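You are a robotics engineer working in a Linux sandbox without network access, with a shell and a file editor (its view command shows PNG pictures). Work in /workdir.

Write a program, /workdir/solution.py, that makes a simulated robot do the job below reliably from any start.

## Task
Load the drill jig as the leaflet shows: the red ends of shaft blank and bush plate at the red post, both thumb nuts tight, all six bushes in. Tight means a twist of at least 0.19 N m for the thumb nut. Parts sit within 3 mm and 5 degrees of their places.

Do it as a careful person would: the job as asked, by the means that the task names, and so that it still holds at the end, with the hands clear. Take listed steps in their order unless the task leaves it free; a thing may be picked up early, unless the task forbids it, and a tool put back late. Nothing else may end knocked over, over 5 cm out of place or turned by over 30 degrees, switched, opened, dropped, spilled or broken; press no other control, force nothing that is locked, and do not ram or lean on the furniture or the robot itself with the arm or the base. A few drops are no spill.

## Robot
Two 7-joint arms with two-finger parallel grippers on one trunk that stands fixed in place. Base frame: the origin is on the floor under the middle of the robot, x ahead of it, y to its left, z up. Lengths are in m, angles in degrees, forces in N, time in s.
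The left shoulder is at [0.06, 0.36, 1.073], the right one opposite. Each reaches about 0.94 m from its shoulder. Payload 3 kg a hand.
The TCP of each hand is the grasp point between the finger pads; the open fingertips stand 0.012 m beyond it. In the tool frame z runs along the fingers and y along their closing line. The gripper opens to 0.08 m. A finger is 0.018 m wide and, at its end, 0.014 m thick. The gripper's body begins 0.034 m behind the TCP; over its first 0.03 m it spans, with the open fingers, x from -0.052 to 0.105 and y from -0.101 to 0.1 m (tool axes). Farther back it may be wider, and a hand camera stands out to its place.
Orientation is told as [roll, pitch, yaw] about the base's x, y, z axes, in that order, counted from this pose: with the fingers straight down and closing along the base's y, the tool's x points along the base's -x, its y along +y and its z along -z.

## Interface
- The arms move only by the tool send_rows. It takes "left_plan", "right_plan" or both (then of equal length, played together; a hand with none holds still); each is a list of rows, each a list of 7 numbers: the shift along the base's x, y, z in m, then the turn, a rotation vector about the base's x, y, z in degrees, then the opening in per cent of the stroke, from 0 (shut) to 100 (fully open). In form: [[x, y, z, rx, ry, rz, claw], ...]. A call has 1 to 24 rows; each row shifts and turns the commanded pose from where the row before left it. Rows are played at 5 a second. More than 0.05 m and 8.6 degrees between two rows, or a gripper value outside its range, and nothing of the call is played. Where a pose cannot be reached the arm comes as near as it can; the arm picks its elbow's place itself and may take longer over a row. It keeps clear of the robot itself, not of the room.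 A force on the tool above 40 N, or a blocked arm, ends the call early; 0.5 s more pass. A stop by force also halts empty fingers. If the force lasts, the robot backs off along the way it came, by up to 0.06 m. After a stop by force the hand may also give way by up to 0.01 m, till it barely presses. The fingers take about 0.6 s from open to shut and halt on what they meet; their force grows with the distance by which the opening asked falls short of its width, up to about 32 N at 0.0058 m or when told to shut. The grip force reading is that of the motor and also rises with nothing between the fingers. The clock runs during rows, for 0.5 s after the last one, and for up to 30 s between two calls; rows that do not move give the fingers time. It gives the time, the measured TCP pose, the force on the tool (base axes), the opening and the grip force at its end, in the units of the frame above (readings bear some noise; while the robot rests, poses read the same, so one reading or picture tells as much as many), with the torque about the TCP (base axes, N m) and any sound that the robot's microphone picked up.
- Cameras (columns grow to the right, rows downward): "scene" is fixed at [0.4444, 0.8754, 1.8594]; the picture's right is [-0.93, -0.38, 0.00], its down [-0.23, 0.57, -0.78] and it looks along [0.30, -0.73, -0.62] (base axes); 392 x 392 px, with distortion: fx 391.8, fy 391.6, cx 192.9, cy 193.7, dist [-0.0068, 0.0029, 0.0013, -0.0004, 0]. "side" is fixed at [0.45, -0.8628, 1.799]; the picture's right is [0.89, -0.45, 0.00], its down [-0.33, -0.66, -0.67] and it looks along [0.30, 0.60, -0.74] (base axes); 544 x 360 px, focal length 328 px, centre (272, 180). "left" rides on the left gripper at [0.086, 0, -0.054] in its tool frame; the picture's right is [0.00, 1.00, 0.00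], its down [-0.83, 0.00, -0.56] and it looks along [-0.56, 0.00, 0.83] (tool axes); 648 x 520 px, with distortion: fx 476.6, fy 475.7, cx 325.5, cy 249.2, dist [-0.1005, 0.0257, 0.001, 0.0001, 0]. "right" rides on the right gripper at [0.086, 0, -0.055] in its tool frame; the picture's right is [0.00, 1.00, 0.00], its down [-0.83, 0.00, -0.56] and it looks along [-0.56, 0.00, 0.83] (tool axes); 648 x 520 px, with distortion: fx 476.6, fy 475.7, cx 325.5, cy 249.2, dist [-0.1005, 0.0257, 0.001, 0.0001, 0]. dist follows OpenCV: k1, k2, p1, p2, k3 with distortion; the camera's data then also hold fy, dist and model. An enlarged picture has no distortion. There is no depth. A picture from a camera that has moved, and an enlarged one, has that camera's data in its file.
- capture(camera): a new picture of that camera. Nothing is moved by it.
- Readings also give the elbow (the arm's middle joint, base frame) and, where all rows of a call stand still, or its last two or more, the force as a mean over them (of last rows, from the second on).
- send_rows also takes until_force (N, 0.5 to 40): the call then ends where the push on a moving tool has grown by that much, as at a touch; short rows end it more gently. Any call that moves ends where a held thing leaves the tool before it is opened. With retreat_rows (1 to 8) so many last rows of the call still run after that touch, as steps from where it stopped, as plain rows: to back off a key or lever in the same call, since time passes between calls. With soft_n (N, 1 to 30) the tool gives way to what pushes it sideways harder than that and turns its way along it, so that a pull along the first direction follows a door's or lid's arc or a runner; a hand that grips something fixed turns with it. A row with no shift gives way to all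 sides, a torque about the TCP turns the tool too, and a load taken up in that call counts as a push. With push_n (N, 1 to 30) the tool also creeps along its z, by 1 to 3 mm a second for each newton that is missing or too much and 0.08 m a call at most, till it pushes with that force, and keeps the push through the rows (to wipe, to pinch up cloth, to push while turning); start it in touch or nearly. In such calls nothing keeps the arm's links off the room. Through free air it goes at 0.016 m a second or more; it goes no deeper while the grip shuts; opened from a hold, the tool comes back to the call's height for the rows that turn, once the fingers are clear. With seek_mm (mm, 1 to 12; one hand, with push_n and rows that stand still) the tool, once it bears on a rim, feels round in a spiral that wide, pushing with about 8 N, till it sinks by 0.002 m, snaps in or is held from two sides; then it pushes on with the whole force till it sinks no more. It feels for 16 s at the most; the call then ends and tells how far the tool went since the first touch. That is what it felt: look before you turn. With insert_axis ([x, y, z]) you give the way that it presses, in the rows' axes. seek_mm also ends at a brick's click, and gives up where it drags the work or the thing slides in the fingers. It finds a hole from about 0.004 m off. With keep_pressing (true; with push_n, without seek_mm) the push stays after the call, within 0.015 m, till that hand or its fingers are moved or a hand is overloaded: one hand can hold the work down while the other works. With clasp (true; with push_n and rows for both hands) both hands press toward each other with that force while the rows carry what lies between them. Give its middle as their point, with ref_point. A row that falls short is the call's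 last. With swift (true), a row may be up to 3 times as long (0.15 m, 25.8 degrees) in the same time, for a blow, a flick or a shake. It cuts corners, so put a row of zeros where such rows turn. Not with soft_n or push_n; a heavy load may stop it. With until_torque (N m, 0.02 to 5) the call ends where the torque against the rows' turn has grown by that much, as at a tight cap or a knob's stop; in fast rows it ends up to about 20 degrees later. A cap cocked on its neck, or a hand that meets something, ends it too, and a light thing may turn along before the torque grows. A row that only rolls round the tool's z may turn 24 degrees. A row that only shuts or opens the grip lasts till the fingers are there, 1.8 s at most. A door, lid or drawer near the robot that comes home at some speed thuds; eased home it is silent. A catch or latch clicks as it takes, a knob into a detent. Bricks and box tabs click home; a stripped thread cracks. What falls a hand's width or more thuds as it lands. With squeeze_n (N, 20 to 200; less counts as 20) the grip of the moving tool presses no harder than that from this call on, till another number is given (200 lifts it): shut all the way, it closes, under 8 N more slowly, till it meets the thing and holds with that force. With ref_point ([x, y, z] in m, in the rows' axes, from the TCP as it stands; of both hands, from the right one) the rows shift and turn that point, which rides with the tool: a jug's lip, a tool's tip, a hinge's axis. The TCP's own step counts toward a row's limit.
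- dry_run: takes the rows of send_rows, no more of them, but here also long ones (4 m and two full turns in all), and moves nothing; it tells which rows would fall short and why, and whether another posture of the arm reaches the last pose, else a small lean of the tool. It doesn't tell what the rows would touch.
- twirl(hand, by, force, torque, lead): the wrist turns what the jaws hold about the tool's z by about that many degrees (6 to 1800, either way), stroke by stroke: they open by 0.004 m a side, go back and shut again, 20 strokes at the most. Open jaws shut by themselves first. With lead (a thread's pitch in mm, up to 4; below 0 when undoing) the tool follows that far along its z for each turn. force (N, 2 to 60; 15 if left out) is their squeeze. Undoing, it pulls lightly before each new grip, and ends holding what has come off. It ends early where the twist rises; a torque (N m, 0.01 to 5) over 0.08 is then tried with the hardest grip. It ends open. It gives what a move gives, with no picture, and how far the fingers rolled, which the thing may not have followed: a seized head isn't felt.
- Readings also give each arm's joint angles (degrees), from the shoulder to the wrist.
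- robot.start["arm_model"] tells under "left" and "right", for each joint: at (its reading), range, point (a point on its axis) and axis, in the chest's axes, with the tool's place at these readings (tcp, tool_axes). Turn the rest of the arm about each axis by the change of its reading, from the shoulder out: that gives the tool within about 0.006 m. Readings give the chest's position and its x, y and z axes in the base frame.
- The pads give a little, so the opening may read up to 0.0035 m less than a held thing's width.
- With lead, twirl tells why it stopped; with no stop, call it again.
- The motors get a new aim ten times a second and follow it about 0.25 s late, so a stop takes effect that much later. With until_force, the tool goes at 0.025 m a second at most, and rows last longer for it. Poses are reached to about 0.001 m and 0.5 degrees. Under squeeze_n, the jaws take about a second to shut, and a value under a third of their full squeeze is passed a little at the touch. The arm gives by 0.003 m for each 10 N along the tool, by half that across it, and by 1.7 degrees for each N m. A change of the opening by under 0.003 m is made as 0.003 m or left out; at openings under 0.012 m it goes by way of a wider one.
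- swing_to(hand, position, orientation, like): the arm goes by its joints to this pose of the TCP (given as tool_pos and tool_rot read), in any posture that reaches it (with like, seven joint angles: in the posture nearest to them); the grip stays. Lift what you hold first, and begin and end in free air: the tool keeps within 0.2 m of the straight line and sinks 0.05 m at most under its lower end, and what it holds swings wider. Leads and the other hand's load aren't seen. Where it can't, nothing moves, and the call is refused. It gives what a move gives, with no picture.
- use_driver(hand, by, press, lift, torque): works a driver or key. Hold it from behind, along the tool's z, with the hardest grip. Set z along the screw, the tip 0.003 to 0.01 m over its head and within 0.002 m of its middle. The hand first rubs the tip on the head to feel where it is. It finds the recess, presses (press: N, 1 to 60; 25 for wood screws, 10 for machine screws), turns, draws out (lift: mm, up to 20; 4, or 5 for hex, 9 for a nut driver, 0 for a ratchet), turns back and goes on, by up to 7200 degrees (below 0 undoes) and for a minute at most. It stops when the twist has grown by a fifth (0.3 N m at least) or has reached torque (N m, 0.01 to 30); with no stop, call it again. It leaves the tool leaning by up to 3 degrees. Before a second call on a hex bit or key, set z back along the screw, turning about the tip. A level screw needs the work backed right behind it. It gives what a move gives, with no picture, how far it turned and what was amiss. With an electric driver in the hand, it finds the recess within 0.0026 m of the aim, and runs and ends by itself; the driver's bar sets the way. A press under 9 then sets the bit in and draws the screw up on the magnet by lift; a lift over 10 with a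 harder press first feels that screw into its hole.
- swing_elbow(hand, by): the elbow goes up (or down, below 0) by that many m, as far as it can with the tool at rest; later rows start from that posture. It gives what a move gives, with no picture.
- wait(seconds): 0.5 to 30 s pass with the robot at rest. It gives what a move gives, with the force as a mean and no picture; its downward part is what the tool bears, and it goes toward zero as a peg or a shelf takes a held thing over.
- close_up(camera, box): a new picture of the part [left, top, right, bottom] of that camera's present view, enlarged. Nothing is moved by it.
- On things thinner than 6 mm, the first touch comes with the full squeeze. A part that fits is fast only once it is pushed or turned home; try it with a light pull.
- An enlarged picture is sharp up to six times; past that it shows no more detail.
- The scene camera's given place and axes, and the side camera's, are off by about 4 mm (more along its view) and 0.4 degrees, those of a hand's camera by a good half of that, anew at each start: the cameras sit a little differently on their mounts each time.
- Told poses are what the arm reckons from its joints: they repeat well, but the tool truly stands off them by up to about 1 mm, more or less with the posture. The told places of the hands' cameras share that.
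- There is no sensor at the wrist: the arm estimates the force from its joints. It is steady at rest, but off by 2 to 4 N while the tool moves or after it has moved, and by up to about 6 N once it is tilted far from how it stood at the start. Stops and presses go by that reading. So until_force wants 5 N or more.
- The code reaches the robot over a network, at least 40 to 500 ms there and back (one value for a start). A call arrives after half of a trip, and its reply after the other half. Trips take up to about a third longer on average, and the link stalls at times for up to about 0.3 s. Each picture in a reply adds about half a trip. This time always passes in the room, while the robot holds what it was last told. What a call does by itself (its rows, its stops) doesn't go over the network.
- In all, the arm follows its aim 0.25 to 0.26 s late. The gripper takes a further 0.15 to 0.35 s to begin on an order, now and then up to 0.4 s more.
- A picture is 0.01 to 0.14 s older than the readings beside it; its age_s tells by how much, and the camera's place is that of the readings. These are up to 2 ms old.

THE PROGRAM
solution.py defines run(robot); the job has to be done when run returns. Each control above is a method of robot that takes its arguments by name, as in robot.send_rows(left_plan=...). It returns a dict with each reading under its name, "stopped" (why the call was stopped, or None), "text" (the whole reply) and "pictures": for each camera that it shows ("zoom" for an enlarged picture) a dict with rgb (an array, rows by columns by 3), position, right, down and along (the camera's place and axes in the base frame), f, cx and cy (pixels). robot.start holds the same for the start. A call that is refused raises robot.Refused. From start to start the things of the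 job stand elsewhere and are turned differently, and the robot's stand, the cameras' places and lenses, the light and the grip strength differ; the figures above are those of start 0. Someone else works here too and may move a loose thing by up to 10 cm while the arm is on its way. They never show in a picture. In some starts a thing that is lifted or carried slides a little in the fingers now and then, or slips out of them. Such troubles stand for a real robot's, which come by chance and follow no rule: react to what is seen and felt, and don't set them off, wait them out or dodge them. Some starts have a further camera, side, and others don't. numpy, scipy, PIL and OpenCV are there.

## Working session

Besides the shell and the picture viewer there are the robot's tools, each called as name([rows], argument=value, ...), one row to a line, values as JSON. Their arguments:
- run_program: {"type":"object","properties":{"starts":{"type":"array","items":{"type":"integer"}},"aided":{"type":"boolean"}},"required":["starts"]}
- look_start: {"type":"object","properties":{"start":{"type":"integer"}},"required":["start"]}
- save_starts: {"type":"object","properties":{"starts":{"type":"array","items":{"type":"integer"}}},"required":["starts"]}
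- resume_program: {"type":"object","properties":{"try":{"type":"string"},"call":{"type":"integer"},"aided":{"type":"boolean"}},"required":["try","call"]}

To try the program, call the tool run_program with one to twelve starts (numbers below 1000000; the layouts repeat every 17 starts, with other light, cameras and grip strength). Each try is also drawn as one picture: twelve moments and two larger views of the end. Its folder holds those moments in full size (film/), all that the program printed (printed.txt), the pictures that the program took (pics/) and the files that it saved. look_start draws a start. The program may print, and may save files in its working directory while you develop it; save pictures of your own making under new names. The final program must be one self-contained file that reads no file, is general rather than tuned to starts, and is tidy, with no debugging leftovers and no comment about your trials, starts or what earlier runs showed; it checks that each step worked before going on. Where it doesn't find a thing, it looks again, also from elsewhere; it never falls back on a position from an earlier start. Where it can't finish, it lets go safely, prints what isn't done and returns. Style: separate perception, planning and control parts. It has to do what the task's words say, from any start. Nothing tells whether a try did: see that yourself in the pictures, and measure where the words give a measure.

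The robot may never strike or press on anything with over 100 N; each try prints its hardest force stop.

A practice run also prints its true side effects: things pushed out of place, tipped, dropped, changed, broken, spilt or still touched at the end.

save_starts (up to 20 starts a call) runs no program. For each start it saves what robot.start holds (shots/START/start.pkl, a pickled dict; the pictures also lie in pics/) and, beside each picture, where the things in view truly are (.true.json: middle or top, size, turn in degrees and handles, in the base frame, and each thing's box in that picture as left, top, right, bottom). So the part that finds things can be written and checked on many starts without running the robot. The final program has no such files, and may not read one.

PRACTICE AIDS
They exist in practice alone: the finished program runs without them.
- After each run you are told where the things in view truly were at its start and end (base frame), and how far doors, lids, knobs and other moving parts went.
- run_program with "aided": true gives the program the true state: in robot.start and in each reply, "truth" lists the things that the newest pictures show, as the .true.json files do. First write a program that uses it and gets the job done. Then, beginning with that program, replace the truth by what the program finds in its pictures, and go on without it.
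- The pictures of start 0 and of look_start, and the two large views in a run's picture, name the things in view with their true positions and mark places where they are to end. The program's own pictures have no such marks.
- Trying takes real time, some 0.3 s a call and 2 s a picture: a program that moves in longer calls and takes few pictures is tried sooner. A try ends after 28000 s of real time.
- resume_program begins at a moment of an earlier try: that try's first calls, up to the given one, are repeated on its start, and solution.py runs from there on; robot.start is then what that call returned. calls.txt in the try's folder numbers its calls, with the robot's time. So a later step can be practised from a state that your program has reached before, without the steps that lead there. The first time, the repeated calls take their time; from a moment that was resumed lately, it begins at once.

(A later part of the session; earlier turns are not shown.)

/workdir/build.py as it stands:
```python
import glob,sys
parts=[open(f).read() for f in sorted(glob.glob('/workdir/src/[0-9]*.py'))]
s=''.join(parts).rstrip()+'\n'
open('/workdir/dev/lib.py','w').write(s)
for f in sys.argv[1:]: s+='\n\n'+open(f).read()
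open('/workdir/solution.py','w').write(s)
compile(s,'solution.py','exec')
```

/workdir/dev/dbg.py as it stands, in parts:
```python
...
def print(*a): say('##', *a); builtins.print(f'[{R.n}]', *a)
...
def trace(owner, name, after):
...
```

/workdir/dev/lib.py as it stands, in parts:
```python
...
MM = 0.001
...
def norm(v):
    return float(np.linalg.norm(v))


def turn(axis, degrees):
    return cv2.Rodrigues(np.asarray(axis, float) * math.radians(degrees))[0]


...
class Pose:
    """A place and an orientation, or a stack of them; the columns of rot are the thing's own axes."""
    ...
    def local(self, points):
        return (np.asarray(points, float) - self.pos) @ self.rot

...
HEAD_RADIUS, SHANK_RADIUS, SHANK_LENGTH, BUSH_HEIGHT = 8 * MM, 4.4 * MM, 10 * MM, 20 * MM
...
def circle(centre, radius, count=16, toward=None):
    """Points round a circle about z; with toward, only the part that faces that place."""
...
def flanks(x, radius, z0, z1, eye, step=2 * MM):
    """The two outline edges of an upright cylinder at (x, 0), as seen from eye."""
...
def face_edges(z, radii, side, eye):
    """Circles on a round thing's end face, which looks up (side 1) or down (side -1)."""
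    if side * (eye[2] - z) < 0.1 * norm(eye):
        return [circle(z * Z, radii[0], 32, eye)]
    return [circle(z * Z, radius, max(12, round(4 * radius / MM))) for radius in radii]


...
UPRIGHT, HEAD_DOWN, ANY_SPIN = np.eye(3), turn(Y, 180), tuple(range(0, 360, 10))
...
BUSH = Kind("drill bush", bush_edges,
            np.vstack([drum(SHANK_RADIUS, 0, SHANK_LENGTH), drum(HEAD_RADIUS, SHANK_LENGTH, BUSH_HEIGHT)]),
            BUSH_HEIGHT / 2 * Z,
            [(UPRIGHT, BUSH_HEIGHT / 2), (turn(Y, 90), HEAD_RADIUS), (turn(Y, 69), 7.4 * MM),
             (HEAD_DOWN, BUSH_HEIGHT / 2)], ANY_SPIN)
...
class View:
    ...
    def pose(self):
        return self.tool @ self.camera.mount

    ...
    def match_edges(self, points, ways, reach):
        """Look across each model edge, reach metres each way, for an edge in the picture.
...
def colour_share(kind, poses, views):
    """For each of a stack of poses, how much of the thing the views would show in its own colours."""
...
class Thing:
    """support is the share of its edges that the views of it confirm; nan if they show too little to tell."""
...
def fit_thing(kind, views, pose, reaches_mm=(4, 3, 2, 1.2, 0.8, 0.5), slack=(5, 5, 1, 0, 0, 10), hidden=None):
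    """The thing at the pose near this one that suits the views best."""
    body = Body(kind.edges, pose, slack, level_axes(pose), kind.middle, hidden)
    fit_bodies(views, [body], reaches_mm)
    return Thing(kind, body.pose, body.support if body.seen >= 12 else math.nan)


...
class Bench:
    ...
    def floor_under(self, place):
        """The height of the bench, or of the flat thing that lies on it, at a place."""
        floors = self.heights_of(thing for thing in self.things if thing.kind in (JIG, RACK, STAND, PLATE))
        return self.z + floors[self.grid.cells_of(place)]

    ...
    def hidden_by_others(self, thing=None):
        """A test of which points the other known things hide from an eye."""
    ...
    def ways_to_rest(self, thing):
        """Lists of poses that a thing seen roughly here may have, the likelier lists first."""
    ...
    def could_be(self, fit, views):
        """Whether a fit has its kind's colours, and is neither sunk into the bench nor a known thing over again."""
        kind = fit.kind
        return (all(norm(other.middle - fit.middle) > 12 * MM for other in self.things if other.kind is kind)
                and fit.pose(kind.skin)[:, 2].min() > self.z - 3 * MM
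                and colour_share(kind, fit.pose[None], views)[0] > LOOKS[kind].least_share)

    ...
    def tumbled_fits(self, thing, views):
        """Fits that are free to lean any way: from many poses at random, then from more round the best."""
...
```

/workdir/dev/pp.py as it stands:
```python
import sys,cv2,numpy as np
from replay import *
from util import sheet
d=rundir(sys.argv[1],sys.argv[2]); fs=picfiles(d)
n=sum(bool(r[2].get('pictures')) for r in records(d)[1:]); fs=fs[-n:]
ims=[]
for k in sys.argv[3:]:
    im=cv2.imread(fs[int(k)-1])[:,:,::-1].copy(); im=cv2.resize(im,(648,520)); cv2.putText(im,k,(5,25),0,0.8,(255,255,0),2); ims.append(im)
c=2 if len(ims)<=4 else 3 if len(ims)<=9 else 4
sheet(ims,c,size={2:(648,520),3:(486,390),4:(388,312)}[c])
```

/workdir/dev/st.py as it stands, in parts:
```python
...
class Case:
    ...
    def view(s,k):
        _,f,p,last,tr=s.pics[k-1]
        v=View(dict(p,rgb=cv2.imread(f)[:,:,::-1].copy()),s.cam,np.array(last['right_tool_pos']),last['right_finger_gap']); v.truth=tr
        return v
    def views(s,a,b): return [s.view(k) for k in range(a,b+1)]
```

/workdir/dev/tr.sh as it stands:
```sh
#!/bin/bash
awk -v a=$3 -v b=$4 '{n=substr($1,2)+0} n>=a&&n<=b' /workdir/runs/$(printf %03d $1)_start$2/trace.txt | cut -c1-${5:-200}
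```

```bash
cd /workdir/dev && ./tr.sh 22 40 536 640 220; python3 pp.py 22 40 148 149 152 153
```

```text
[536 p152 1405s] again 2 drill bush [ 622.5 -295.7  855.2] up 0.99 s0.75 err [ 0.5  1.3 -9.8] tilt 180 yaw 179.0
[546 p153 1420s] take gap 14.9 hold [ 0.5 -0.  24.7] [180.    0.3 180. ] joints [ -1.3  15.    7.4 129.1   1.7  29.3 -25. ] 
[548 p154 1423s] fit_held drill bush moved [-0.2  0.1  0.3] [0.  1.1 0. ] err [  0.5   0.1 -10.9] tilt 173 yaw 140.0 
[548 p154 1423s] correction [-0.1  0.2  0.5] yaw -0.08 
[555 p154 1434s] DROP drill bush [ 621.8 -301.2  900.8] gap 0.0
[555 p154 1434s] ## Setback: the drill bush slipped out of the fingers.
[560 p156 1440s] recognise drill bush guess [ 621.8 -301.2  864.8] -> None err [ -0.2 -65.2   9.8] tilt 0 yaw -47.0 (9s)
[587 p169 1488s] remap 13 views (3s)
[591 p171 1500s] recognise drill bush guess [ 598.  -195.5  825.8] -> None err [-24.   12.5 -29.2] tilt 0 yaw -57.0 (10s)
[595 p173 1514s] recognise drill bush guess [ 498.  -309.5  809.8] -> drill bush [ 495.7 -307.6  807.7] up 0.00 s0.90 err [ 0.7  0.4 -0.3] tilt 90 yaw -152.0 col 0.94 
[595 p173 1514s] PLAN drill bush [ 495.7 -307.6  807.7] up 0.00 s0.90 err [ 0.7  0.4 -0.3] tilt 90 yaw -152.0 :: c15.0 g3.8 sw0 firm 1 seat None room4 sh0 pick [118.   0.   0.] place [90. 21.  0.] tool [ 6.5 18. ]
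[598 p174 1550s] again 1 drill bush [ 495.1 -308.   808. ] up 0.00 s0.92 err [ 0.1  0.  -0. ] tilt 90 yaw -152.0
[606 p175 1562s] take gap 14.9 hold [-18.5  -0.    6.6] [-180.    89.9  180. ] joints [   6.4    8.4   -0.6  148.7    0.5   22.8 -112.5] 
[608 p175 1568s] send_rows {'until_force': 6.0} stopped in row 12 : FORCE;  z 815.6
[610 p175 1572s] set_down [ 488.  -392.2  803.6] [ 90. -69.   0.] 
[614 p177 1578s] recognise drill bush guess [ 488.  -401.5  807.2] -> drill bush [ 488.2 -402.1  807.2] up 0.36 s0.92 err [ 0.2 -0.1  0.2] tilt 69 yaw 178.0 col 0.77 
[614 p177 1578s] PLAN drill bush [ 488.2 -402.1  807.2] up 0.36 s0.92 err [ 0.2 -0.1  0.2] tilt 69 yaw 178.0 :: c7.2 g4.5 sw0 firm 1 seat 72 room4 sh2 pick [-89.  39.   0.] place [-70. -30.  -0.] tool [-5.5 24.5]
[616 p178 1584s] again 1 drill bush [ 488.2 -402.4  807.2] up 0.36 s0.83 err [ 0.2 -0.4  0.2] tilt 69 yaw 178.0
[625 p179 1597s] take gap 14.7 hold [ 7.  -0.  25.1] [-180.   -30.2  180. ] joints [  7.   15.3 -25.3 138.6  53.7  57.5  28.7] 
[626 p179 1599s] send_rows {} stopped in row 8 : the held thing left the tool;  z 894.4
[626 p179 1599s] ## Setback: the drill bush slipped out of the fingers.
[631 p181 1607s] recognise drill bush guess [ 521.  -376.8  809.8] -> None err [14.  84.2  1.8] tilt 90 yaw -172.0 (9s)
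```

View /workdir/dev/t.png

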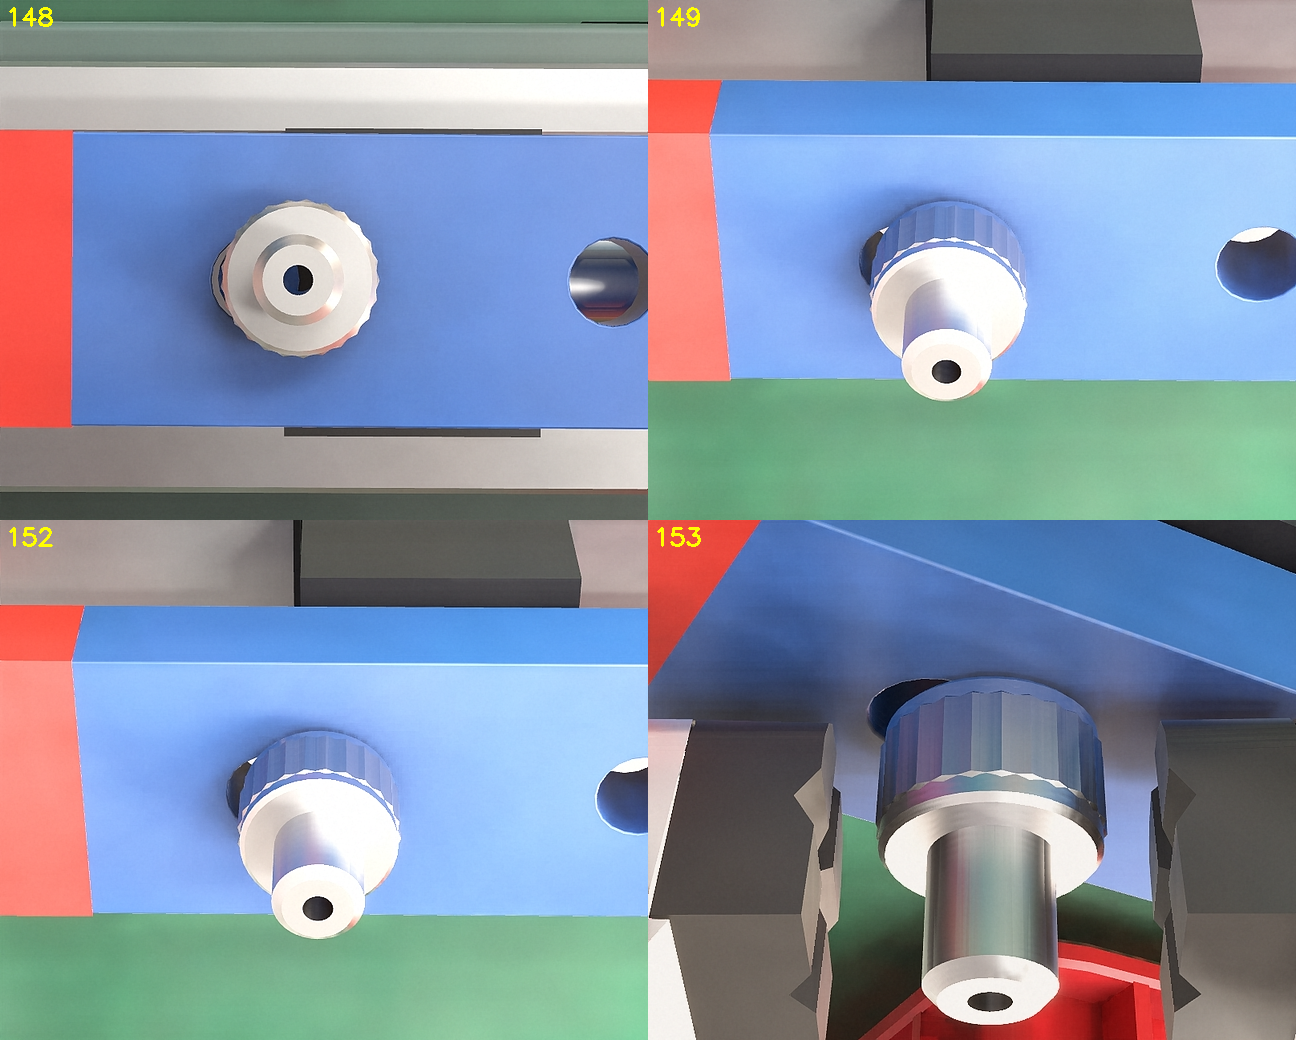

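```bash
cd /workdir && python3 build.py && cd dev && cat st.py t36.py && ls ../runs/022_start40/ && cat ../src/20_view.py
```

```text
from hm import *
import os
def stfile(run,start,call):
    f=f'/workdir/dev/st_{run}_{start}_{call}.pkl'
    return pickle.load(open(f if os.path.exists(f) else rundir(run,start)+f'/st_{call}.pkl','rb'))
def state(run,start,call):
    d=stfile(run,start,call)
    b=Bench(Thing(JIG,Pose(*d['jig']),1,seated=True),d['z']); b.clutter=d['clutter']; b.area=d['area']
    b.things+=[Thing(KINDS[n],Pose(p,r),1,s) for n,p,r,s in d['things']]
    return b
from replay import *
def pictures(run,start):
    d=rundir(run,start); rec=records(d); n=sum(bool(r[2].get('pictures')) for r in rec[1:]); fs=picfiles(d)[-n:]
    out=[]; last=rec[0][2]
    for i,(name,kw,r) in enumerate(rec):
        if 'right_tool_pos' in r: last=r
        if i and r.get('pictures'): out.append((i,fs[len(out)],list(r['pictures'].values())[0],last,r.get('truth')))
    return out
class Case:
    def __init__(s,run,start,call):
        s.b=state(run,start,call); s.b.surveys=1; s.pics=pictures(run,start)
        d=stfile(run,start,call)
        _,f,p,last,_=s.pics[0]
        s.cam=Camera(dict(p,rgb=cv2.imread(f)),tool_of(last['right_tool_pos'],last['right_tool_rot'])); s.cam.mount=Pose(*d['mount'])
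    def view(s,k):
        _,f,p,last,tr=s.pics[k-1]
        v=View(dict(p,rgb=cv2.imread(f)[:,:,::-1].copy()),s.cam,np.array(last['right_tool_pos']),last['right_finger_gap']); v.truth=tr
        return v
    def views(s,a,b): return [s.view(k) for k in range(a,b+1)]
from st import *
import time
for case,kind,a,close,true in (((20,4,140),VEE,48,(61,62),(728,-318,819)),((20,11,122),VEE,44,(42,43),(666,-187,831)),((20,13,213),SHAFT,72,None,(602,-279,835)),((20,3,336),BUSH,79,(77,78),(701,-111,808)),((20,3,336),BUSH,79,(92,93),(569,64,809))):
    c=Case(*case); b=c.b; V=c.views(a,a+12); true=np.array(true)*MM; t0=time.time()
    C=list(b.candidates(kind,V)); print(case,len(C),' '.join(str(np.round(t.mark*1000).astype(int)) for t in C),f'{time.time()-t0:.0f}s')
    aim=true if close else np.array([.626,-.383,.862])
    for t in C*(len(sys.argv)>1):
      if norm((t.mark-aim)[:2])<20*MM:
        t0=time.time(); W=c.views(*close) if close else V; r=b.recognise(t,W)
        print('   ',t.mark*1000,r and ((r.middle-true)*1000,r.support,colour_share(kind,r.pose[None],W)),f'{time.time()-t0:.0f}s',flush=True)
calls.txt
film
film.png
pics
printed.txt
rec.pkl
solution.py
st_117.pkl
st_206.pkl
st_250.pkl
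st_526.pkl
st_587.pkl
st_662.pkl
trace.txt
# ======================================================================================
# Perception: the hand camera and the fitting of edges
# ======================================================================================

class Camera:
    """The hand camera's lens and its place on the tool, which calibration corrects."""

    def __init__(self, picture, tool):
        self.lens = picture
        self.size = np.array(picture["rgb"].shape[1::-1])
        self.told = tool.inverse() @ Pose(picture["position"], self.axes(picture))
        self.mount = Pose(self.told.pos, self.told.rot)

    @staticmethod
    def axes(picture):
        told = np.stack([picture["right"], picture["down"], picture["along"]], axis=1)
        return Rotation.from_matrix(told).as_matrix()

    def tool_to_see(self, point, rot, distance):
        """The tool pose with these axes from which point is in the middle of the picture."""
        return Pose(point - rot @ (self.mount.pos + distance * self.mount.axis(2)), rot)

    def box_round(self, tool, points, most_zoom=4.0):
        """The part of the camera's view to enlarge so that it shows these points."""
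        pixels = to_pixels(self.lens, (tool @ self.mount).local(points))
        low, high = pixels.min(axis=0), pixels.max(axis=0)
        half = self.size / 2 * np.clip(((high - low) / self.size).max(), 1 / most_zoom, 1)
        middle = np.clip((low + high) / 2, half, self.size - half)
        return [int(v) for v in (*(middle - half), *(middle + half))]


def to_pixels(lens, points):
    depth = np.maximum(points[..., 2], 1e-4)
    x, y = np.clip(points[..., 0] / depth, -1.5, 1.5), np.clip(points[..., 1] / depth, -1.5, 1.5)
    if lens.get("dist") is not None:
        k1, k2, p1, p2, k3 = lens["dist"]
        r2 = x * x + y * y
        gain = 1 + r2 * (k1 + r2 * (k2 + r2 * k3))
        x, y = (x * gain + 2 * p1 * x * y + p2 * (r2 + 2 * x * x),
                y * gain + 2 * p2 * x * y + p1 * (r2 + 2 * y * y))
    return np.stack([lens["f"] * x + lens["cx"], lens.get("fy", lens["f"]) * y + lens["cy"]], axis=-1)


def sample(image, pixels):
    """The image's values at an array of pixel places with two leading dimensions."""
    pixels = pixels.astype(np.float32)
    return cv2.remap(image, pixels[..., 0], pixels[..., 1], cv2.INTER_LINEAR)


def finger_boxes(gap):
    """Low and high corners, in the tool's axes, of boxes that hold the two fingers."""
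    parts = [((-9.3, -0.5, -8), (9.3, 15, 12)), ((-10, 7, -17), (10, 22, -8)),
             ((-11, 10, -36), (11, 27, -17))]
    boxes = []
    for part in parts:
        corners = np.array(part) * MM + gap / 2 * Y
        boxes += [corners, np.sort(corners * [1, -1, 1], axis=0)]
    return boxes


BENCH, RED, BLUE, BRASS, PLAIN, DARK, BRIGHT = range(7)


def colour_classes(image):
    """For each pixel, from 0 to 1: is it the bench's green, red, blue, brass, none of these, and so on."""
    red, green, blue = np.moveaxis(image + 4, 2, 0)

    def lead(value, rival, least, full):
        return np.clip(((value - rival) / value - least) / (full - least), 0, 1)

    greenness = 1 - np.maximum(red, blue) / green
    on_bench = greenness > 0.12
    usual, level = (np.median(greenness[on_bench]), np.median(green[on_bench])) if on_bench.any() else (0.2, 150)
    bench = lead(green, np.maximum(red, blue), 0.35 * usual, 0.6 * usual)
    reds = lead(red, np.maximum(green, blue), 0.25, 0.4)
    blues = lead(blue, np.maximum(red, green), 0.12, 0.22)
    brass = lead(np.minimum(red, green), blue, 0.15, 0.3) * (1 - bench) * (1 - reds)
    plain = 1 - np.maximum.reduce([bench, reds, blues, brass])
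    bright = np.clip((np.minimum(red, green) / level - 0.8) / 0.35, 0, 1)
    return np.stack([bench, reds, blues, brass, plain, plain * (1 - bright), plain * bright], axis=2)


class View:
    """One picture of the hand camera, with the tool's pose and opening when it was taken."""

    def __init__(self, picture, camera, tool_pos, gap):
        self.lens, self.camera, self.gap = picture, camera, gap
        self.tool = Pose(tool_pos, camera.axes(picture) @ camera.told.rot.T)
        self.image = cv2.GaussianBlur(picture["rgb"].astype(np.float32), (0, 0), 0.8)
        self.size = np.array(self.image.shape[1::-1])

    @property
    def pose(self):
        return self.tool @ self.camera.mount

    @cached_property
    def colours(self):
        """The colour classes and, as a last layer, where the picture shows more than a finger."""
        clear = np.ones(self.image.shape[:2], np.float32)
        for box in finger_boxes(self.gap):
            corners = to_pixels(self.lens, self.camera.mount.local(block(*box, 20 * MM)))
            cv2.fillConvexPoly(clear, cv2.convexHull(corners.astype(np.int32)), 0)
        clear = cv2.erode(clear, np.ones((9, 9)))[..., None]
        return np.concatenate([colour_classes(self.image) * clear, clear], axis=2).astype(np.float32)

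    def project(self, points):
        return to_pixels(self.lens, self.pose.local(points))

    def shows(self, points, border=3):
        """Which points are inside the picture and not behind a finger."""
        pixels = self.project(points)
        shown = np.all((pixels > border) & (pixels < self.size - 1 - border), axis=-1)
        eye = self.camera.mount.pos
        rays = self.tool.local(points) - eye
        rays[np.abs(rays) < 1e-9] = 1e-9
        for low, high in finger_boxes(self.gap):
            a, b = (low - eye) / rays, (high - eye) / rays
            enters, leaves = np.minimum(a, b).max(axis=-1), np.maximum(a, b).min(axis=-1)
            shown &= (enters > leaves) | (enters > 1)
        return shown

    def match_edges(self, points, ways, reach):
        """Look across each model edge, reach metres each way, for an edge in the picture.

        Gives how far off that edge is (m; nan if there is none), and how fast a shift of the
        point along each of the base's axes moves the model edge across itself.
        """
        pixels = self.project(points)
        along = unit(self.project(points + 0.1 * MM * ways) - pixels)
        across = along[:, ::-1] * [1, -1]
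        scale = self.lens["f"] / self.pose.local(points)[:, 2]
        slopes = np.stack([((self.project(points + 0.1 * MM * e) - pixels) * across).sum(axis=1)
                           for e in (X, Y, Z)], axis=1) / (0.1 * MM * scale[:, None])
        span = max(reach * np.median(scale), 1.5)
        steps = np.arange(-round(2 * span) - 2, round(2 * span) + 3) * 0.5
        middle = pixels[:, None] + steps[None, :, None] * across[:, None]
        left, right = (sample(self.image, middle + side * along[:, None]) for side in (-1, 1))
        profile = (left + right + sample(self.image, middle)) / 3
        level = np.sqrt(profile.mean(axis=2)[:, 1:-1] + 20) / 10
        strength = np.linalg.norm(profile[:, 2:] - profile[:, :-2], axis=2) / level
        crosswise = np.linalg.norm(right - left, axis=2)[:, 2:-2] / 2 / level[:, 1:-1]
        before, at, after = strength[:, :-2], strength[:, 1:-1], strength[:, 2:]
        is_edge = (at >= before) & (at > after) & (at > 3) & (at > 1.5 * crosswise)
        score = np.where(is_edge, np.sqrt(at) * np.exp(-(steps[2:-2] / span) ** 2), 0)
        best = np.arange(len(points)), score.argmax(axis=1)
        curve = np.minimum(before[best] - 2 * at[best] + after[best], -1e-6)
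        offset = steps[2:-2][best[1]] + 0.25 * (before[best] - after[best]) / curve
        return np.where(score[best] > 0, offset / scale, np.nan), slopes


def in_si(step):
    """Three shifts in mm and three turns in degrees, as metres and radians."""
    return np.array(step) * ([MM] * 3 + [math.pi / 180] * 3)


class Body:
    """A shape with a pose to be fitted.

    slack says how far the pose may be off: three shifts (mm) and three turns (degrees),
    along the columns of axes and about pivot, a point of the shape.
    """

    def __init__(self, edges, pose, slack, axes=np.eye(3), pivot=(0, 0, 0), hidden=None):
        self.edges, self.pose, self.axes, self.pivot, self.hidden = edges, pose, axes, pivot, hidden
        self.slack = in_si(slack)
        self.support, self.seen = 0.0, 0

    def edges_in(self, view):
        edges = self.edges(self.pose.local(view.pose.pos)) + [np.empty((2, 0, 3))]
        points, ways = map(np.vstack, zip(*edges))
        points, ways = self.pose(points), ways @ self.pose.rot.T
        shown = view.shows(points)
        if self.hidden is not None:
            shown &= ~self.hidden(view.pose.pos, points)
        return points[shown], ways[shown]


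def nudged(pose, step, axes, pivot):
    rot = Rotation.from_rotvec(axes @ step[3:]).as_matrix()
    return Pose(pivot + rot @ (pose.pos - pivot) + axes @ step[:3], rot @ pose.rot)


def fit_bodies(views, bodies, reaches_mm=(3, 2, 1.2, 0.8, 0.5), calibrate=False):
    """Move the bodies (and, to calibrate, the camera's mount) till their edges meet the pictures'.

    Leaves in each body how many edge points were in view and the share of them that fit.
    """
    camera = views[0].camera
    mount_slack = np.array([6 * MM] * 3 + [0.01] * 3) * calibrate
    slack = np.concatenate([body.slack for body in bodies] + [mount_slack])
    moved = np.zeros(len(slack))
    for reach in np.array(reaches_mm) * MM:
        rows, misses, owners = [], [], []
        for view in views:
            for index, body in enumerate(bodies):
                points, ways = body.edges_in(view)
                if len(points) == 0:
                    continue
                miss, slopes = view.match_edges(points, ways, reach)
                row = np.zeros((len(points), len(bodies) + 1, 2, 3))
                arms = points - body.pose(body.pivot)
                row[:, index] = np.stack([slopes, np.cross(arms, slopes)], axis=1) @ body.axes
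                arms = points - view.pose.pos
                row[:, -1] = -np.stack([slopes, np.cross(arms, slopes)], axis=1) @ view.tool.rot
                rows.append(row.reshape(len(points), -1) * slack)
                misses.append(miss)
                owners.append(np.full(len(points), index))
        if not rows:
            return
        rows, misses, owners = np.vstack(rows), np.concatenate(misses), np.concatenate(owners)
        found, misses = np.isfinite(misses), np.nan_to_num(misses)
        step, spread = np.zeros(len(slack)), reach / 3
        for _ in range(5):
            weight = found / (spread ** 2 + (misses - rows @ step) ** 2) / 4
            normal = rows.T @ (rows * weight[:, None]) + np.eye(len(slack))
            step = np.linalg.solve(normal, rows.T @ (weight * misses) - moved)
        moved += step
        fits = found & (np.abs(misses - rows @ step) < 0.35 * MM)
        steps = (step * slack).reshape(-1, 6)
        for index, body in enumerate(bodies):
            body.pose = nudged(body.pose, steps[index], body.axes, body.pose(body.pivot))
            body.seen = int((owners == index).sum())
            body.support = fits[owners == index].sum() / max(body.seen, 1)
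        camera.mount = nudged(camera.mount, steps[-1], np.eye(3), camera.mount.pos)
```

```bash
cd /workdir/dev && cat > t37.py <<'EOF'
from st import *
c=Case(22,40,526); b=c.b; W=c.views(148,149)
t=Thing(BUSH,Pose(np.array([620,-293.5,861.8])*MM-BUSH.middle))
print(b.floor_under(t.middle))
hid=b.hidden_by_others()
for poses in b.ways_to_rest(t):
    print('--',len(poses))
    for p in poses:
        f=fit_thing(BUSH,W,p,hidden=hid)
        if f.support>0.4 or len(poses)==1: print(p(BUSH.middle)*1000,'->',f.middle*1000,round(f.pose.rot[2,2],2),f.support,b.could_be(f,W),colour_share(BUSH,f.pose[None],W))
f=fit_thing(BUSH,W,Pose(np.array([622,-297,875])*MM,HEAD_DOWN),hidden=hid); print(f.middle*1000,f.support)
for f in b.tumbled_fits(t,W)[:5]: print(f.middle*1000,f.pose.rot[2,2],f.support)
import matplotlib
EOF
python3 t37.py; cat ov2.py | head -40; cat util.py hm.py | head -80
```

```text
0.8547560825801399
-- 1
[ 622.   -301.54  854.76] -> [ 619.84 -302.22  854.6 ] 1.0 0.1875 True [0.57]
-- 1
[ 620.   -293.5   854.76] -> [ 621.62 -296.31  854.26] 1.0 0.6696428571428571 True [0.71]
-- 1
[ 620.   -293.5   864.76] -> [ 621.26 -293.02  865.31] 1.0 0.25 True [0.7]
-- 12
-- 12
-- 1
[ 620.   -293.5   864.76] -> [ 621.53 -296.41  865.03] -1.0 0.635036496350365 True [0.87]
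[ 621.54 -296.49  864.91] 0.6131386861313869
[ 622.78 -296.27  855.92] 0.9907492529463653 0.7890625
[ 623.24 -295.94  856.03] 0.9813791628208663 0.7734375
[ 622.81 -296.23  855.64] 0.990354444776108 0.7734375
[ 621.61 -296.17  865.24] -0.9928004633838063 0.7540983606557377
[ 622.98 -296.46  855.63] 0.9882069545102456 0.7421875
import pickle, numpy as np, cv2, json
for g,ss in enumerate([range(1,5),range(5,9),range(9,13),range(13,17)]):
    rows=[]
    for s in ss:
        d=pickle.load(open(f'shots/{s}/start.pkl','rb'))
        ims=[]
        for c in ['side','right','left']:
            im=d['pictures'][c]['rgb']
            im=cv2.resize(im,None,fx=400/im.shape[0],fy=400/im.shape[0],interpolation=cv2.INTER_AREA)
            ims.append(im)
        r=np.hstack(ims).copy()
        cv2.putText(r,str(s),(5,30),0,1,(255,255,0),2)
        rows.append(r)
    w=min(r.shape[1] for r in rows)
    cv2.imwrite(f'dev/ov{g}.png',np.vstack([r[:,:w] for r in rows])[:,:,::-1])
import pickle,glob,json,sys
import numpy as np, cv2
from lib import *
import geo
np.set_printoptions(precision=2,suppress=True,linewidth=160)
def tool_of(p,r): return Pose(p,Rotation.from_euler('xyz',r,degrees=True).as_matrix()@FINGERS_DOWN)
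def start_camera(s,side='right'):
    d=pickle.load(open(f'/workdir/shots/{s}/start.pkl','rb'))
    return Camera(d['pictures'][side],tool_of(d[side+'_tool_pos'],d[side+'_tool_rot']))
def draw(view,bodies,scale=1,colors=((255,255,0),(0,255,255),(255,0,255))):
    im=cv2.resize(view.lens['rgb'],None,fx=scale,fy=scale,interpolation=cv2.INTER_CUBIC)
    for k,b in enumerate(bodies):
        P,T=b.edges_in(view)
        for u in (view.project(P)+0.5)*scale-0.5: cv2.circle(im,(int(round(u[0]*16)),int(round(u[1]*16))),14,colors[k%len(colors)],-1,cv2.LINE_AA,4)
    return im
def sheet(ims,cols,out='/workdir/dev/t.png',size=None):
    ims=[cv2.resize(i,size,interpolation=cv2.INTER_AREA) if size else i for i in ims]
    while len(ims)%cols: ims.append(ims[0]*0)
    cv2.imwrite(out,np.vstack([np.hstack(ims[i:i+cols]) for i in range(0,len(ims),cols)])[:,:,::-1])
def show(b): return f'{b.pose.pos*1000} ang {Rotation.from_matrix(b.pose.rot).as_euler("ZYX",degrees=True)} sup {b.support:.2f}/{b.seen}'
def run_views(run,mount=None):
    d=geo.rundir(run); log=pickle.load(open(d+'/log.pkl','rb'))
    fs=sorted(f for f in glob.glob(d+'/pics/*.png') if not f.split('/')[-1].startswith('000_'))
    fs.sort(key=lambda f:int(f.split('/')[-1].split('_')[0]))
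    fs=fs[-len(log):]
    cam=start_camera(int(d.split('start')[-1])%17); cam.told=Pose(*log[0]['told']); cam.mount=Pose(*log[-1]['mount'])
    for f in glob.glob(d+'/pics/000_right.png'): cam.lens=geo.loadf(f)
    V=[View(geo.loadf(f),cam,l['pos'],l['gap']) for f,l in zip(fs,log)]
    for v,l in zip(V,log): v.tag=l['tag']; v.log=l
    return cam,V
def rectify(view,pose,z,x0,x1,y0,y1,res,grid=None):
    xs=np.arange(x0,x1,res); ys=np.arange(y0,y1,res); A,B=np.meshgrid(xs,ys)
    im=sample(view.lens['rgb'],view.project(pose(np.stack([A,B,A*0+z],-1))))
    if grid:
        for u in np.arange(np.ceil(x0/grid)*grid,x1,grid):
            x=int(round((u-x0)/res)); im[::6,x:x+1]=(255,255,0); cv2.putText(im,str(int(round(u*1000))),(x-10,10),0,0.35,(255,255,0),1)
        for v in np.arange(np.ceil(y0/grid)*grid,y1,grid):
            y=int(round((v-y0)/res)); im[y:y+1,::6]=(255,255,0); cv2.putText(im,str(int(round(v*1000))),(0,y+4),0,0.35,(255,255,0),1)
    return im
from p2 import *
def hmap(b,c,half=0.13,sc=5):
    H=b.heights(); lo=b.grid.cells_of(np.array(c)-half); hi=b.grid.cells_of(np.array(c)+half)
    h=H[lo[0]:hi[0],lo[1]:hi[1]][::-1,::-1]
    im=cv2.applyColorMap(np.clip(h/0.08*255,0,255).astype(np.uint8),cv2.COLORMAP_TURBO)[:,:,::-1]
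    im=cv2.resize(im,(int(half*1000*sc),)*2,interpolation=cv2.INTER_NEAREST).copy()
    for k in range(0,im.shape[0],int(10*sc)): im[k,::4]=255; im[::4,k]=255
    return im
if __name__=='__main__':
    ims=[]
    for a in sys.argv[1:]:
        s,x,y=map(int,a.split(',')); b=bench(s+17); ims.append(hmap(b,b.jig.pose.pos[:2]+[x*MM,y*MM],0.12))
    sheet(ims,2)Traceback (most recent call last):
  File "/workdir/dev/t37.py", line 13, in <module>
    import matplotlib
ModuleNotFoundError: No module named 'matplotlib'
```

```bash
cd /workdir/dev && cat > t38.py <<'EOF'
from st import *
c=Case(22,40,526); b=c.b
P=Pose(np.array([621.6,-296.5,875])*MM,HEAD_DOWN)
for ks in ((148,),(149,),(153,)):
    W=[c.view(k) for k in ks]
    P=fit_thing(BUSH,c.views(148,149) if ks[0]<150 else W,P).pose
    v=W[0]; eye=P.local(v.pose.pos)
    print(ks,P.pos*1000,eye*1000)
    for z,rs in ((0,np.arange(1.0,4.6,0.25)),(1,np.arange(3.9,4.7,0.25)),(1.5,np.arange(3.9,4.7,0.25)),(2,np.arange(3.9,4.7,0.25)),(10,np.arange(6.5,8.4,0.25)),(11,np.arange(7.5,8.4,0.25))):
        o=[]
        for r in rs:
            p,w=circle(z*MM*Z,r*MM,32); m,_=v.match_edges(P(p),w@P.rot.T,0.3*MM)
            o.append(f'{r:.2f}:{np.mean(np.abs(m)<0.15*MM):.2f}')
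        print(' z',z,' '.join(o))
EOF
python3 t38.py; cat sup.py | head -30; python3 sup.py 020 022
```

```text
(148,) [ 621.53 -296.43  875.25] [   2.59    3.11 -186.21]
 z 0 1.00:0.03 1.25:0.53 1.50:0.38 1.75:0.28 2.00:0.00 2.25:0.00 2.50:0.00 2.75:0.00 3.00:0.00 3.25:0.38 3.50:0.34 3.75:0.47 4.00:0.03 4.25:0.41 4.50:0.31
 z 1 3.90:0.16 4.15:0.22 4.40:0.38 4.65:0.44
 z 1.5 3.90:0.19 4.15:0.22 4.40:0.44 4.65:0.41
 z 2 3.90:0.28 4.15:0.19 4.40:0.47 4.65:0.41
 z 10 6.50:0.06 6.75:0.00 7.00:0.00 7.25:0.38 7.50:0.34 7.75:0.78 8.00:0.41 8.25:0.47
 z 11 7.50:0.31 7.75:0.81 8.00:0.41 8.25:0.44
(149,) [ 621.53 -296.48  875.55] [ 113.91    2.97 -151.07]
 z 0 1.00:0.28 1.25:0.50 1.50:0.44 1.75:0.28 2.00:0.00 2.25:0.00 2.50:0.00 2.75:0.00 3.00:0.06 3.25:0.31 3.50:0.25 3.75:0.19 4.00:0.19 4.25:0.28 4.50:0.19
 z 1 3.90:0.09 4.15:0.34 4.40:0.62 4.65:0.75
 z 1.5 3.90:0.31 4.15:0.28 4.40:0.25 4.65:0.47
 z 2 3.90:0.19 4.15:0.22 4.40:0.25 4.65:0.25
 z 10 6.50:0.00 6.75:0.00 7.00:0.00 7.25:0.19 7.50:0.09 7.75:0.12 8.00:0.78 8.25:0.25
 z 11 7.50:0.38 7.75:0.28 8.00:0.47 8.25:0.72
(153,) [ 620.34 -296.93  876.1 ] [ 81.41 -44.78 -39.41]
 z 0 1.00:0.50 1.25:0.50 1.50:0.56 1.75:0.31 2.00:0.16 2.25:0.00 2.50:0.00 2.75:0.00 3.00:0.31 3.25:0.44 3.50:0.78 3.75:0.28 4.00:0.38 4.25:0.25 4.50:0.09
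 z 1 3.90:0.03 4.15:0.06 4.40:0.31 4.65:0.56
 z 1.5 3.90:0.41 4.15:0.31 4.40:0.28 4.65:0.34
 z 2 3.90:0.06 4.15:0.16 4.40:0.19 4.65:0.09
 z 10 6.50:0.03 6.75:0.00 7.00:0.00 7.25:0.66 7.50:0.81 7.75:0.19 8.00:0.12 8.25:0.12
 z 11 7.50:0.28 7.75:0.12 8.00:0.12 8.25:0.28
import re,sys,glob,collections,numpy as np
D=collections.defaultdict(list)
for run in sys.argv[1:]:
  for f in glob.glob(f'/workdir/runs/{run}_*/trace.txt'):
    for l in open(f):
        m=re.search(r'(recognise|again \d).*?(vee block|shaft blank|bush plate|thumb nut|drill bush) \[[^\]]*\] up (\S+) s(\S+) err \[([^\]]*)\]',l)
        if m:
            e=np.linalg.norm([float(v) for v in m[5].split()][:2]); up=float(m[3])
            D[(m[1],m[2],'up' if up>.9 else 'down' if up<-.9 else 'side','true' if e<3 else 'FALSE')].append(float(m[4]))
for k,v in sorted(D.items()): v=np.array(v); print(k,len(v),np.round(np.sort(v)[:5],2),np.round(np.nanmedian(v),2),np.round(np.nanmax(v),2))
('again 1', 'bush plate', 'up', 'true') 17 [0.9  0.92 0.93 0.97 0.99] 0.99 1.0
('again 1', 'drill bush', 'down', 'FALSE') 1 [0.03] 0.03 0.03
('again 1', 'drill bush', 'side', 'FALSE') 9 [0.33 0.36 0.47 0.5  0.53] 0.53 0.57
('again 1', 'drill bush', 'side', 'true') 29 [0.38 0.44 0.48 0.56 0.61] 0.86 0.98
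('again 1', 'drill bush', 'up', 'FALSE') 1 [0.05] 0.05 0.05
('again 1', 'drill bush', 'up', 'true') 89 [0.   0.05 0.06 0.08 0.08] 0.92 1.0
('again 1', 'shaft blank', 'up', 'true') 21 [0.5  0.8  0.81 0.85 0.89] 0.93 0.97
('again 1', 'thumb nut', 'up', 'true') 34 [0.71 0.81 0.87 0.9  0.91] 0.95 1.0
('again 1', 'vee block', 'up', 'FALSE') 3 [0.   0.01 0.02] 0.01 0.02
('again 1', 'vee block', 'up', 'true') 40 [0.85 0.87 0.88 0.91 0.91] 0.99 1.0
('again 2', 'drill bush', 'down', 'true') 1 [0.81] 0.81 0.81
('again 2', 'drill bush', 'side', 'FALSE') 4 [0.47 0.48 0.49 0.52] 0.48 0.52
('again 2', 'drill bush', 'side', 'true') 3 [0.51 0.63 0.82] 0.63 0.82
('again 2', 'drill bush', 'up', 'true') 13 [0.75 0.82 0.82 0.86 0.86] 0.95 1.0
('again 2', 'shaft blank', 'up', 'true') 1 [0.62] 0.62 0.62
('again 2', 'vee block', 'up', 'FALSE') 3 [0.   0.01 0.04] 0.01 0.04
('recognise', 'bush plate', 'up', 'true') 22 [0.53 0.6  0.65 0.66 0.7 ] 0.82 0.96
('recognise', 'drill bush', 'down', 'true') 2 [0.73 0.76] 0.74 0.76
('recognise', 'drill bush', 'side', 'FALSE') 9 [0.51 0.52 0.52 0.53 0.53] 0.53 0.57
('recognise', 'drill bush', 'side', 'true') 32 [0.55 0.55 0.7  0.71 0.71] 0.84 0.94
('recognise', 'drill bush', 'up', 'true') 109 [0.72 0.74 0.76 0.77 0.8 ] 0.9 0.99
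('recognise', 'shaft blank', 'up', 'true') 23 [0.49 0.56 0.57 0.58 0.62] 0.67 0.75
('recognise', 'thumb nut', 'down', 'true') 2 [0.84 0.86] 0.85 0.86
('recognise', 'thumb nut', 'up', 'true') 40 [0.68 0.72 0.75 0.77 0.77] 0.84 0.98
('recognise', 'vee block', 'up', 'true') 49 [0.73 0.75 0.77 0.84 0.86] 0.96 1.0
```

```bash
cd /workdir/dev && grep -h "recognise drill bush" ../runs/022_*/trace.txt ../runs/020_*/trace.txt | grep -E "up -" | cut -c1-200; grep -l "recognise drill bush.*up -" ../runs/02*/trace.txt; cat > t39.py <<'EOF'
from st import *
import lib,re,glob
def variant(tip,extra):
    def bush_edges(eye):
        edges = flanks(0, HEAD_RADIUS, SHANK_LENGTH + 1 * MM, BUSH_HEIGHT - 1 * MM, eye, 1 * MM)
        rise = (eye[2] - SHANK_LENGTH) / max(norm(eye[:2]), 1e-6)
        if rise > 1.2:
            edges += [circle(BUSH_HEIGHT * Z, 7.35 * MM, 28), circle(18.4 * MM * Z, 1.45 * MM, 20)]
        else:
            edges += face_edges(BUSH_HEIGHT, (7.3 * MM, 3 * MM), 1, eye)
        bare = SHANK_LENGTH - 1 * MM - max(rise, 0) * 6.7 * MM
        if bare > 3 * MM:
            edges += flanks(0, SHANK_RADIUS, 1 * MM, bare, eye, 1 * MM)
        if rise < 1.2:
            edges += face_edges(0, np.array(tip)*MM, -1, eye) + face_edges(SHANK_LENGTH, (7.4 * MM,), -1, eye)
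        if extra and rise<-1.2: edges+=[circle(1*MM*Z,4.45*MM,18)]
        return edges
    return bush_edges
cases=[]
for d in sorted(glob.glob('../runs/022_*')):
    s=int(d.split('start')[-1]); sts=sorted(glob.glob(d+'/st_*.pkl'))
    if not sts: continue
    c=Case(22,s,int(sts[0].split('_')[-1][:-4]))
    for l in open(d+'/trace.txt'):
        m=re.match(r'\[(\d+) p(\d+) .*recognise drill bush guess \[[^\]]*\] -> drill bush \[([^\]]*)\] up (\S+) s(\S+) err \[([^\]]*)\] tilt (\d+)',l)
        if m and int(m[7])>20:
            pos=(np.array(m[3].split(),float)-np.array(m[6].split(),float))*MM; W=c.views(int(m[2])-1,int(m[2]))
            tilt=int(m[7]); R=[turn(Z,y)@turn(Y,tilt) for y in range(0,360,20)]
            f=max((fit_thing(BUSH,W,Pose(pos-r@BUSH.middle,r)) for r in R),key=lambda f:np.nan_to_num(f.support))
            cases.append((s,m[2],tilt,W,f.pose))
print([(c[0],c[1],c[2]) for c in cases])
for tip,extra in (((3.7,),0),((3.45,),0),((3.45,1.45),0),((3.45,1.45),1),((3.55,1.45),1)):
    BUSH.edges=variant(tip,extra)
    s=[fit_thing(BUSH,W,p).support for *_,W,p in cases]
    print(tip,extra,np.array(s),np.mean(s))
EOF
python3 t39.py
```

```text
[128 p55 295s] recognise drill bush guess [ 697.8 -257.7  809.2] -> drill bush [ 699.5 -258.9  809.3] up -1.00 s0.73 err [ 0.5  0.1 -0.7] tilt 180 yaw -57.0 
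[156 p61 392s] recognise drill bush guess [601.8  38.3 809.2] -> drill bush [602.5  39.1 809.3] up -1.00 s0.76 err [-0.5  0.1 -0.7] tilt 180 yaw -27.0 
../runs/020_start13/trace.txt
[(36, '109', 44), (36, '132', 90), (36, '136', 69), (39, '123', 44), (40, '149', 180), (40, '173', 90), (40, '177', 69), (40, '196', 90)]
(3.7,) 0 [0.91 0.89 0.88 0.92 0.64 0.79 0.9  0.8 ] 0.8410731448056856
(3.45,) 0 [0.89 0.83 0.93 0.91 0.66 0.77 0.91 0.81] 0.837185356324449
(3.45, 1.45) 0 [0.89 0.83 0.93 0.91 0.75 0.72 0.91 0.81] 0.8419084996633407
(3.45, 1.45) 1 [0.89 0.83 0.93 0.91 0.78 0.72 0.91 0.81] 0.8464319636207669
(3.55, 1.45) 1 [0.91 0.89 0.89 0.93 0.79 0.74 0.92 0.83] 0.8629598168106845
```

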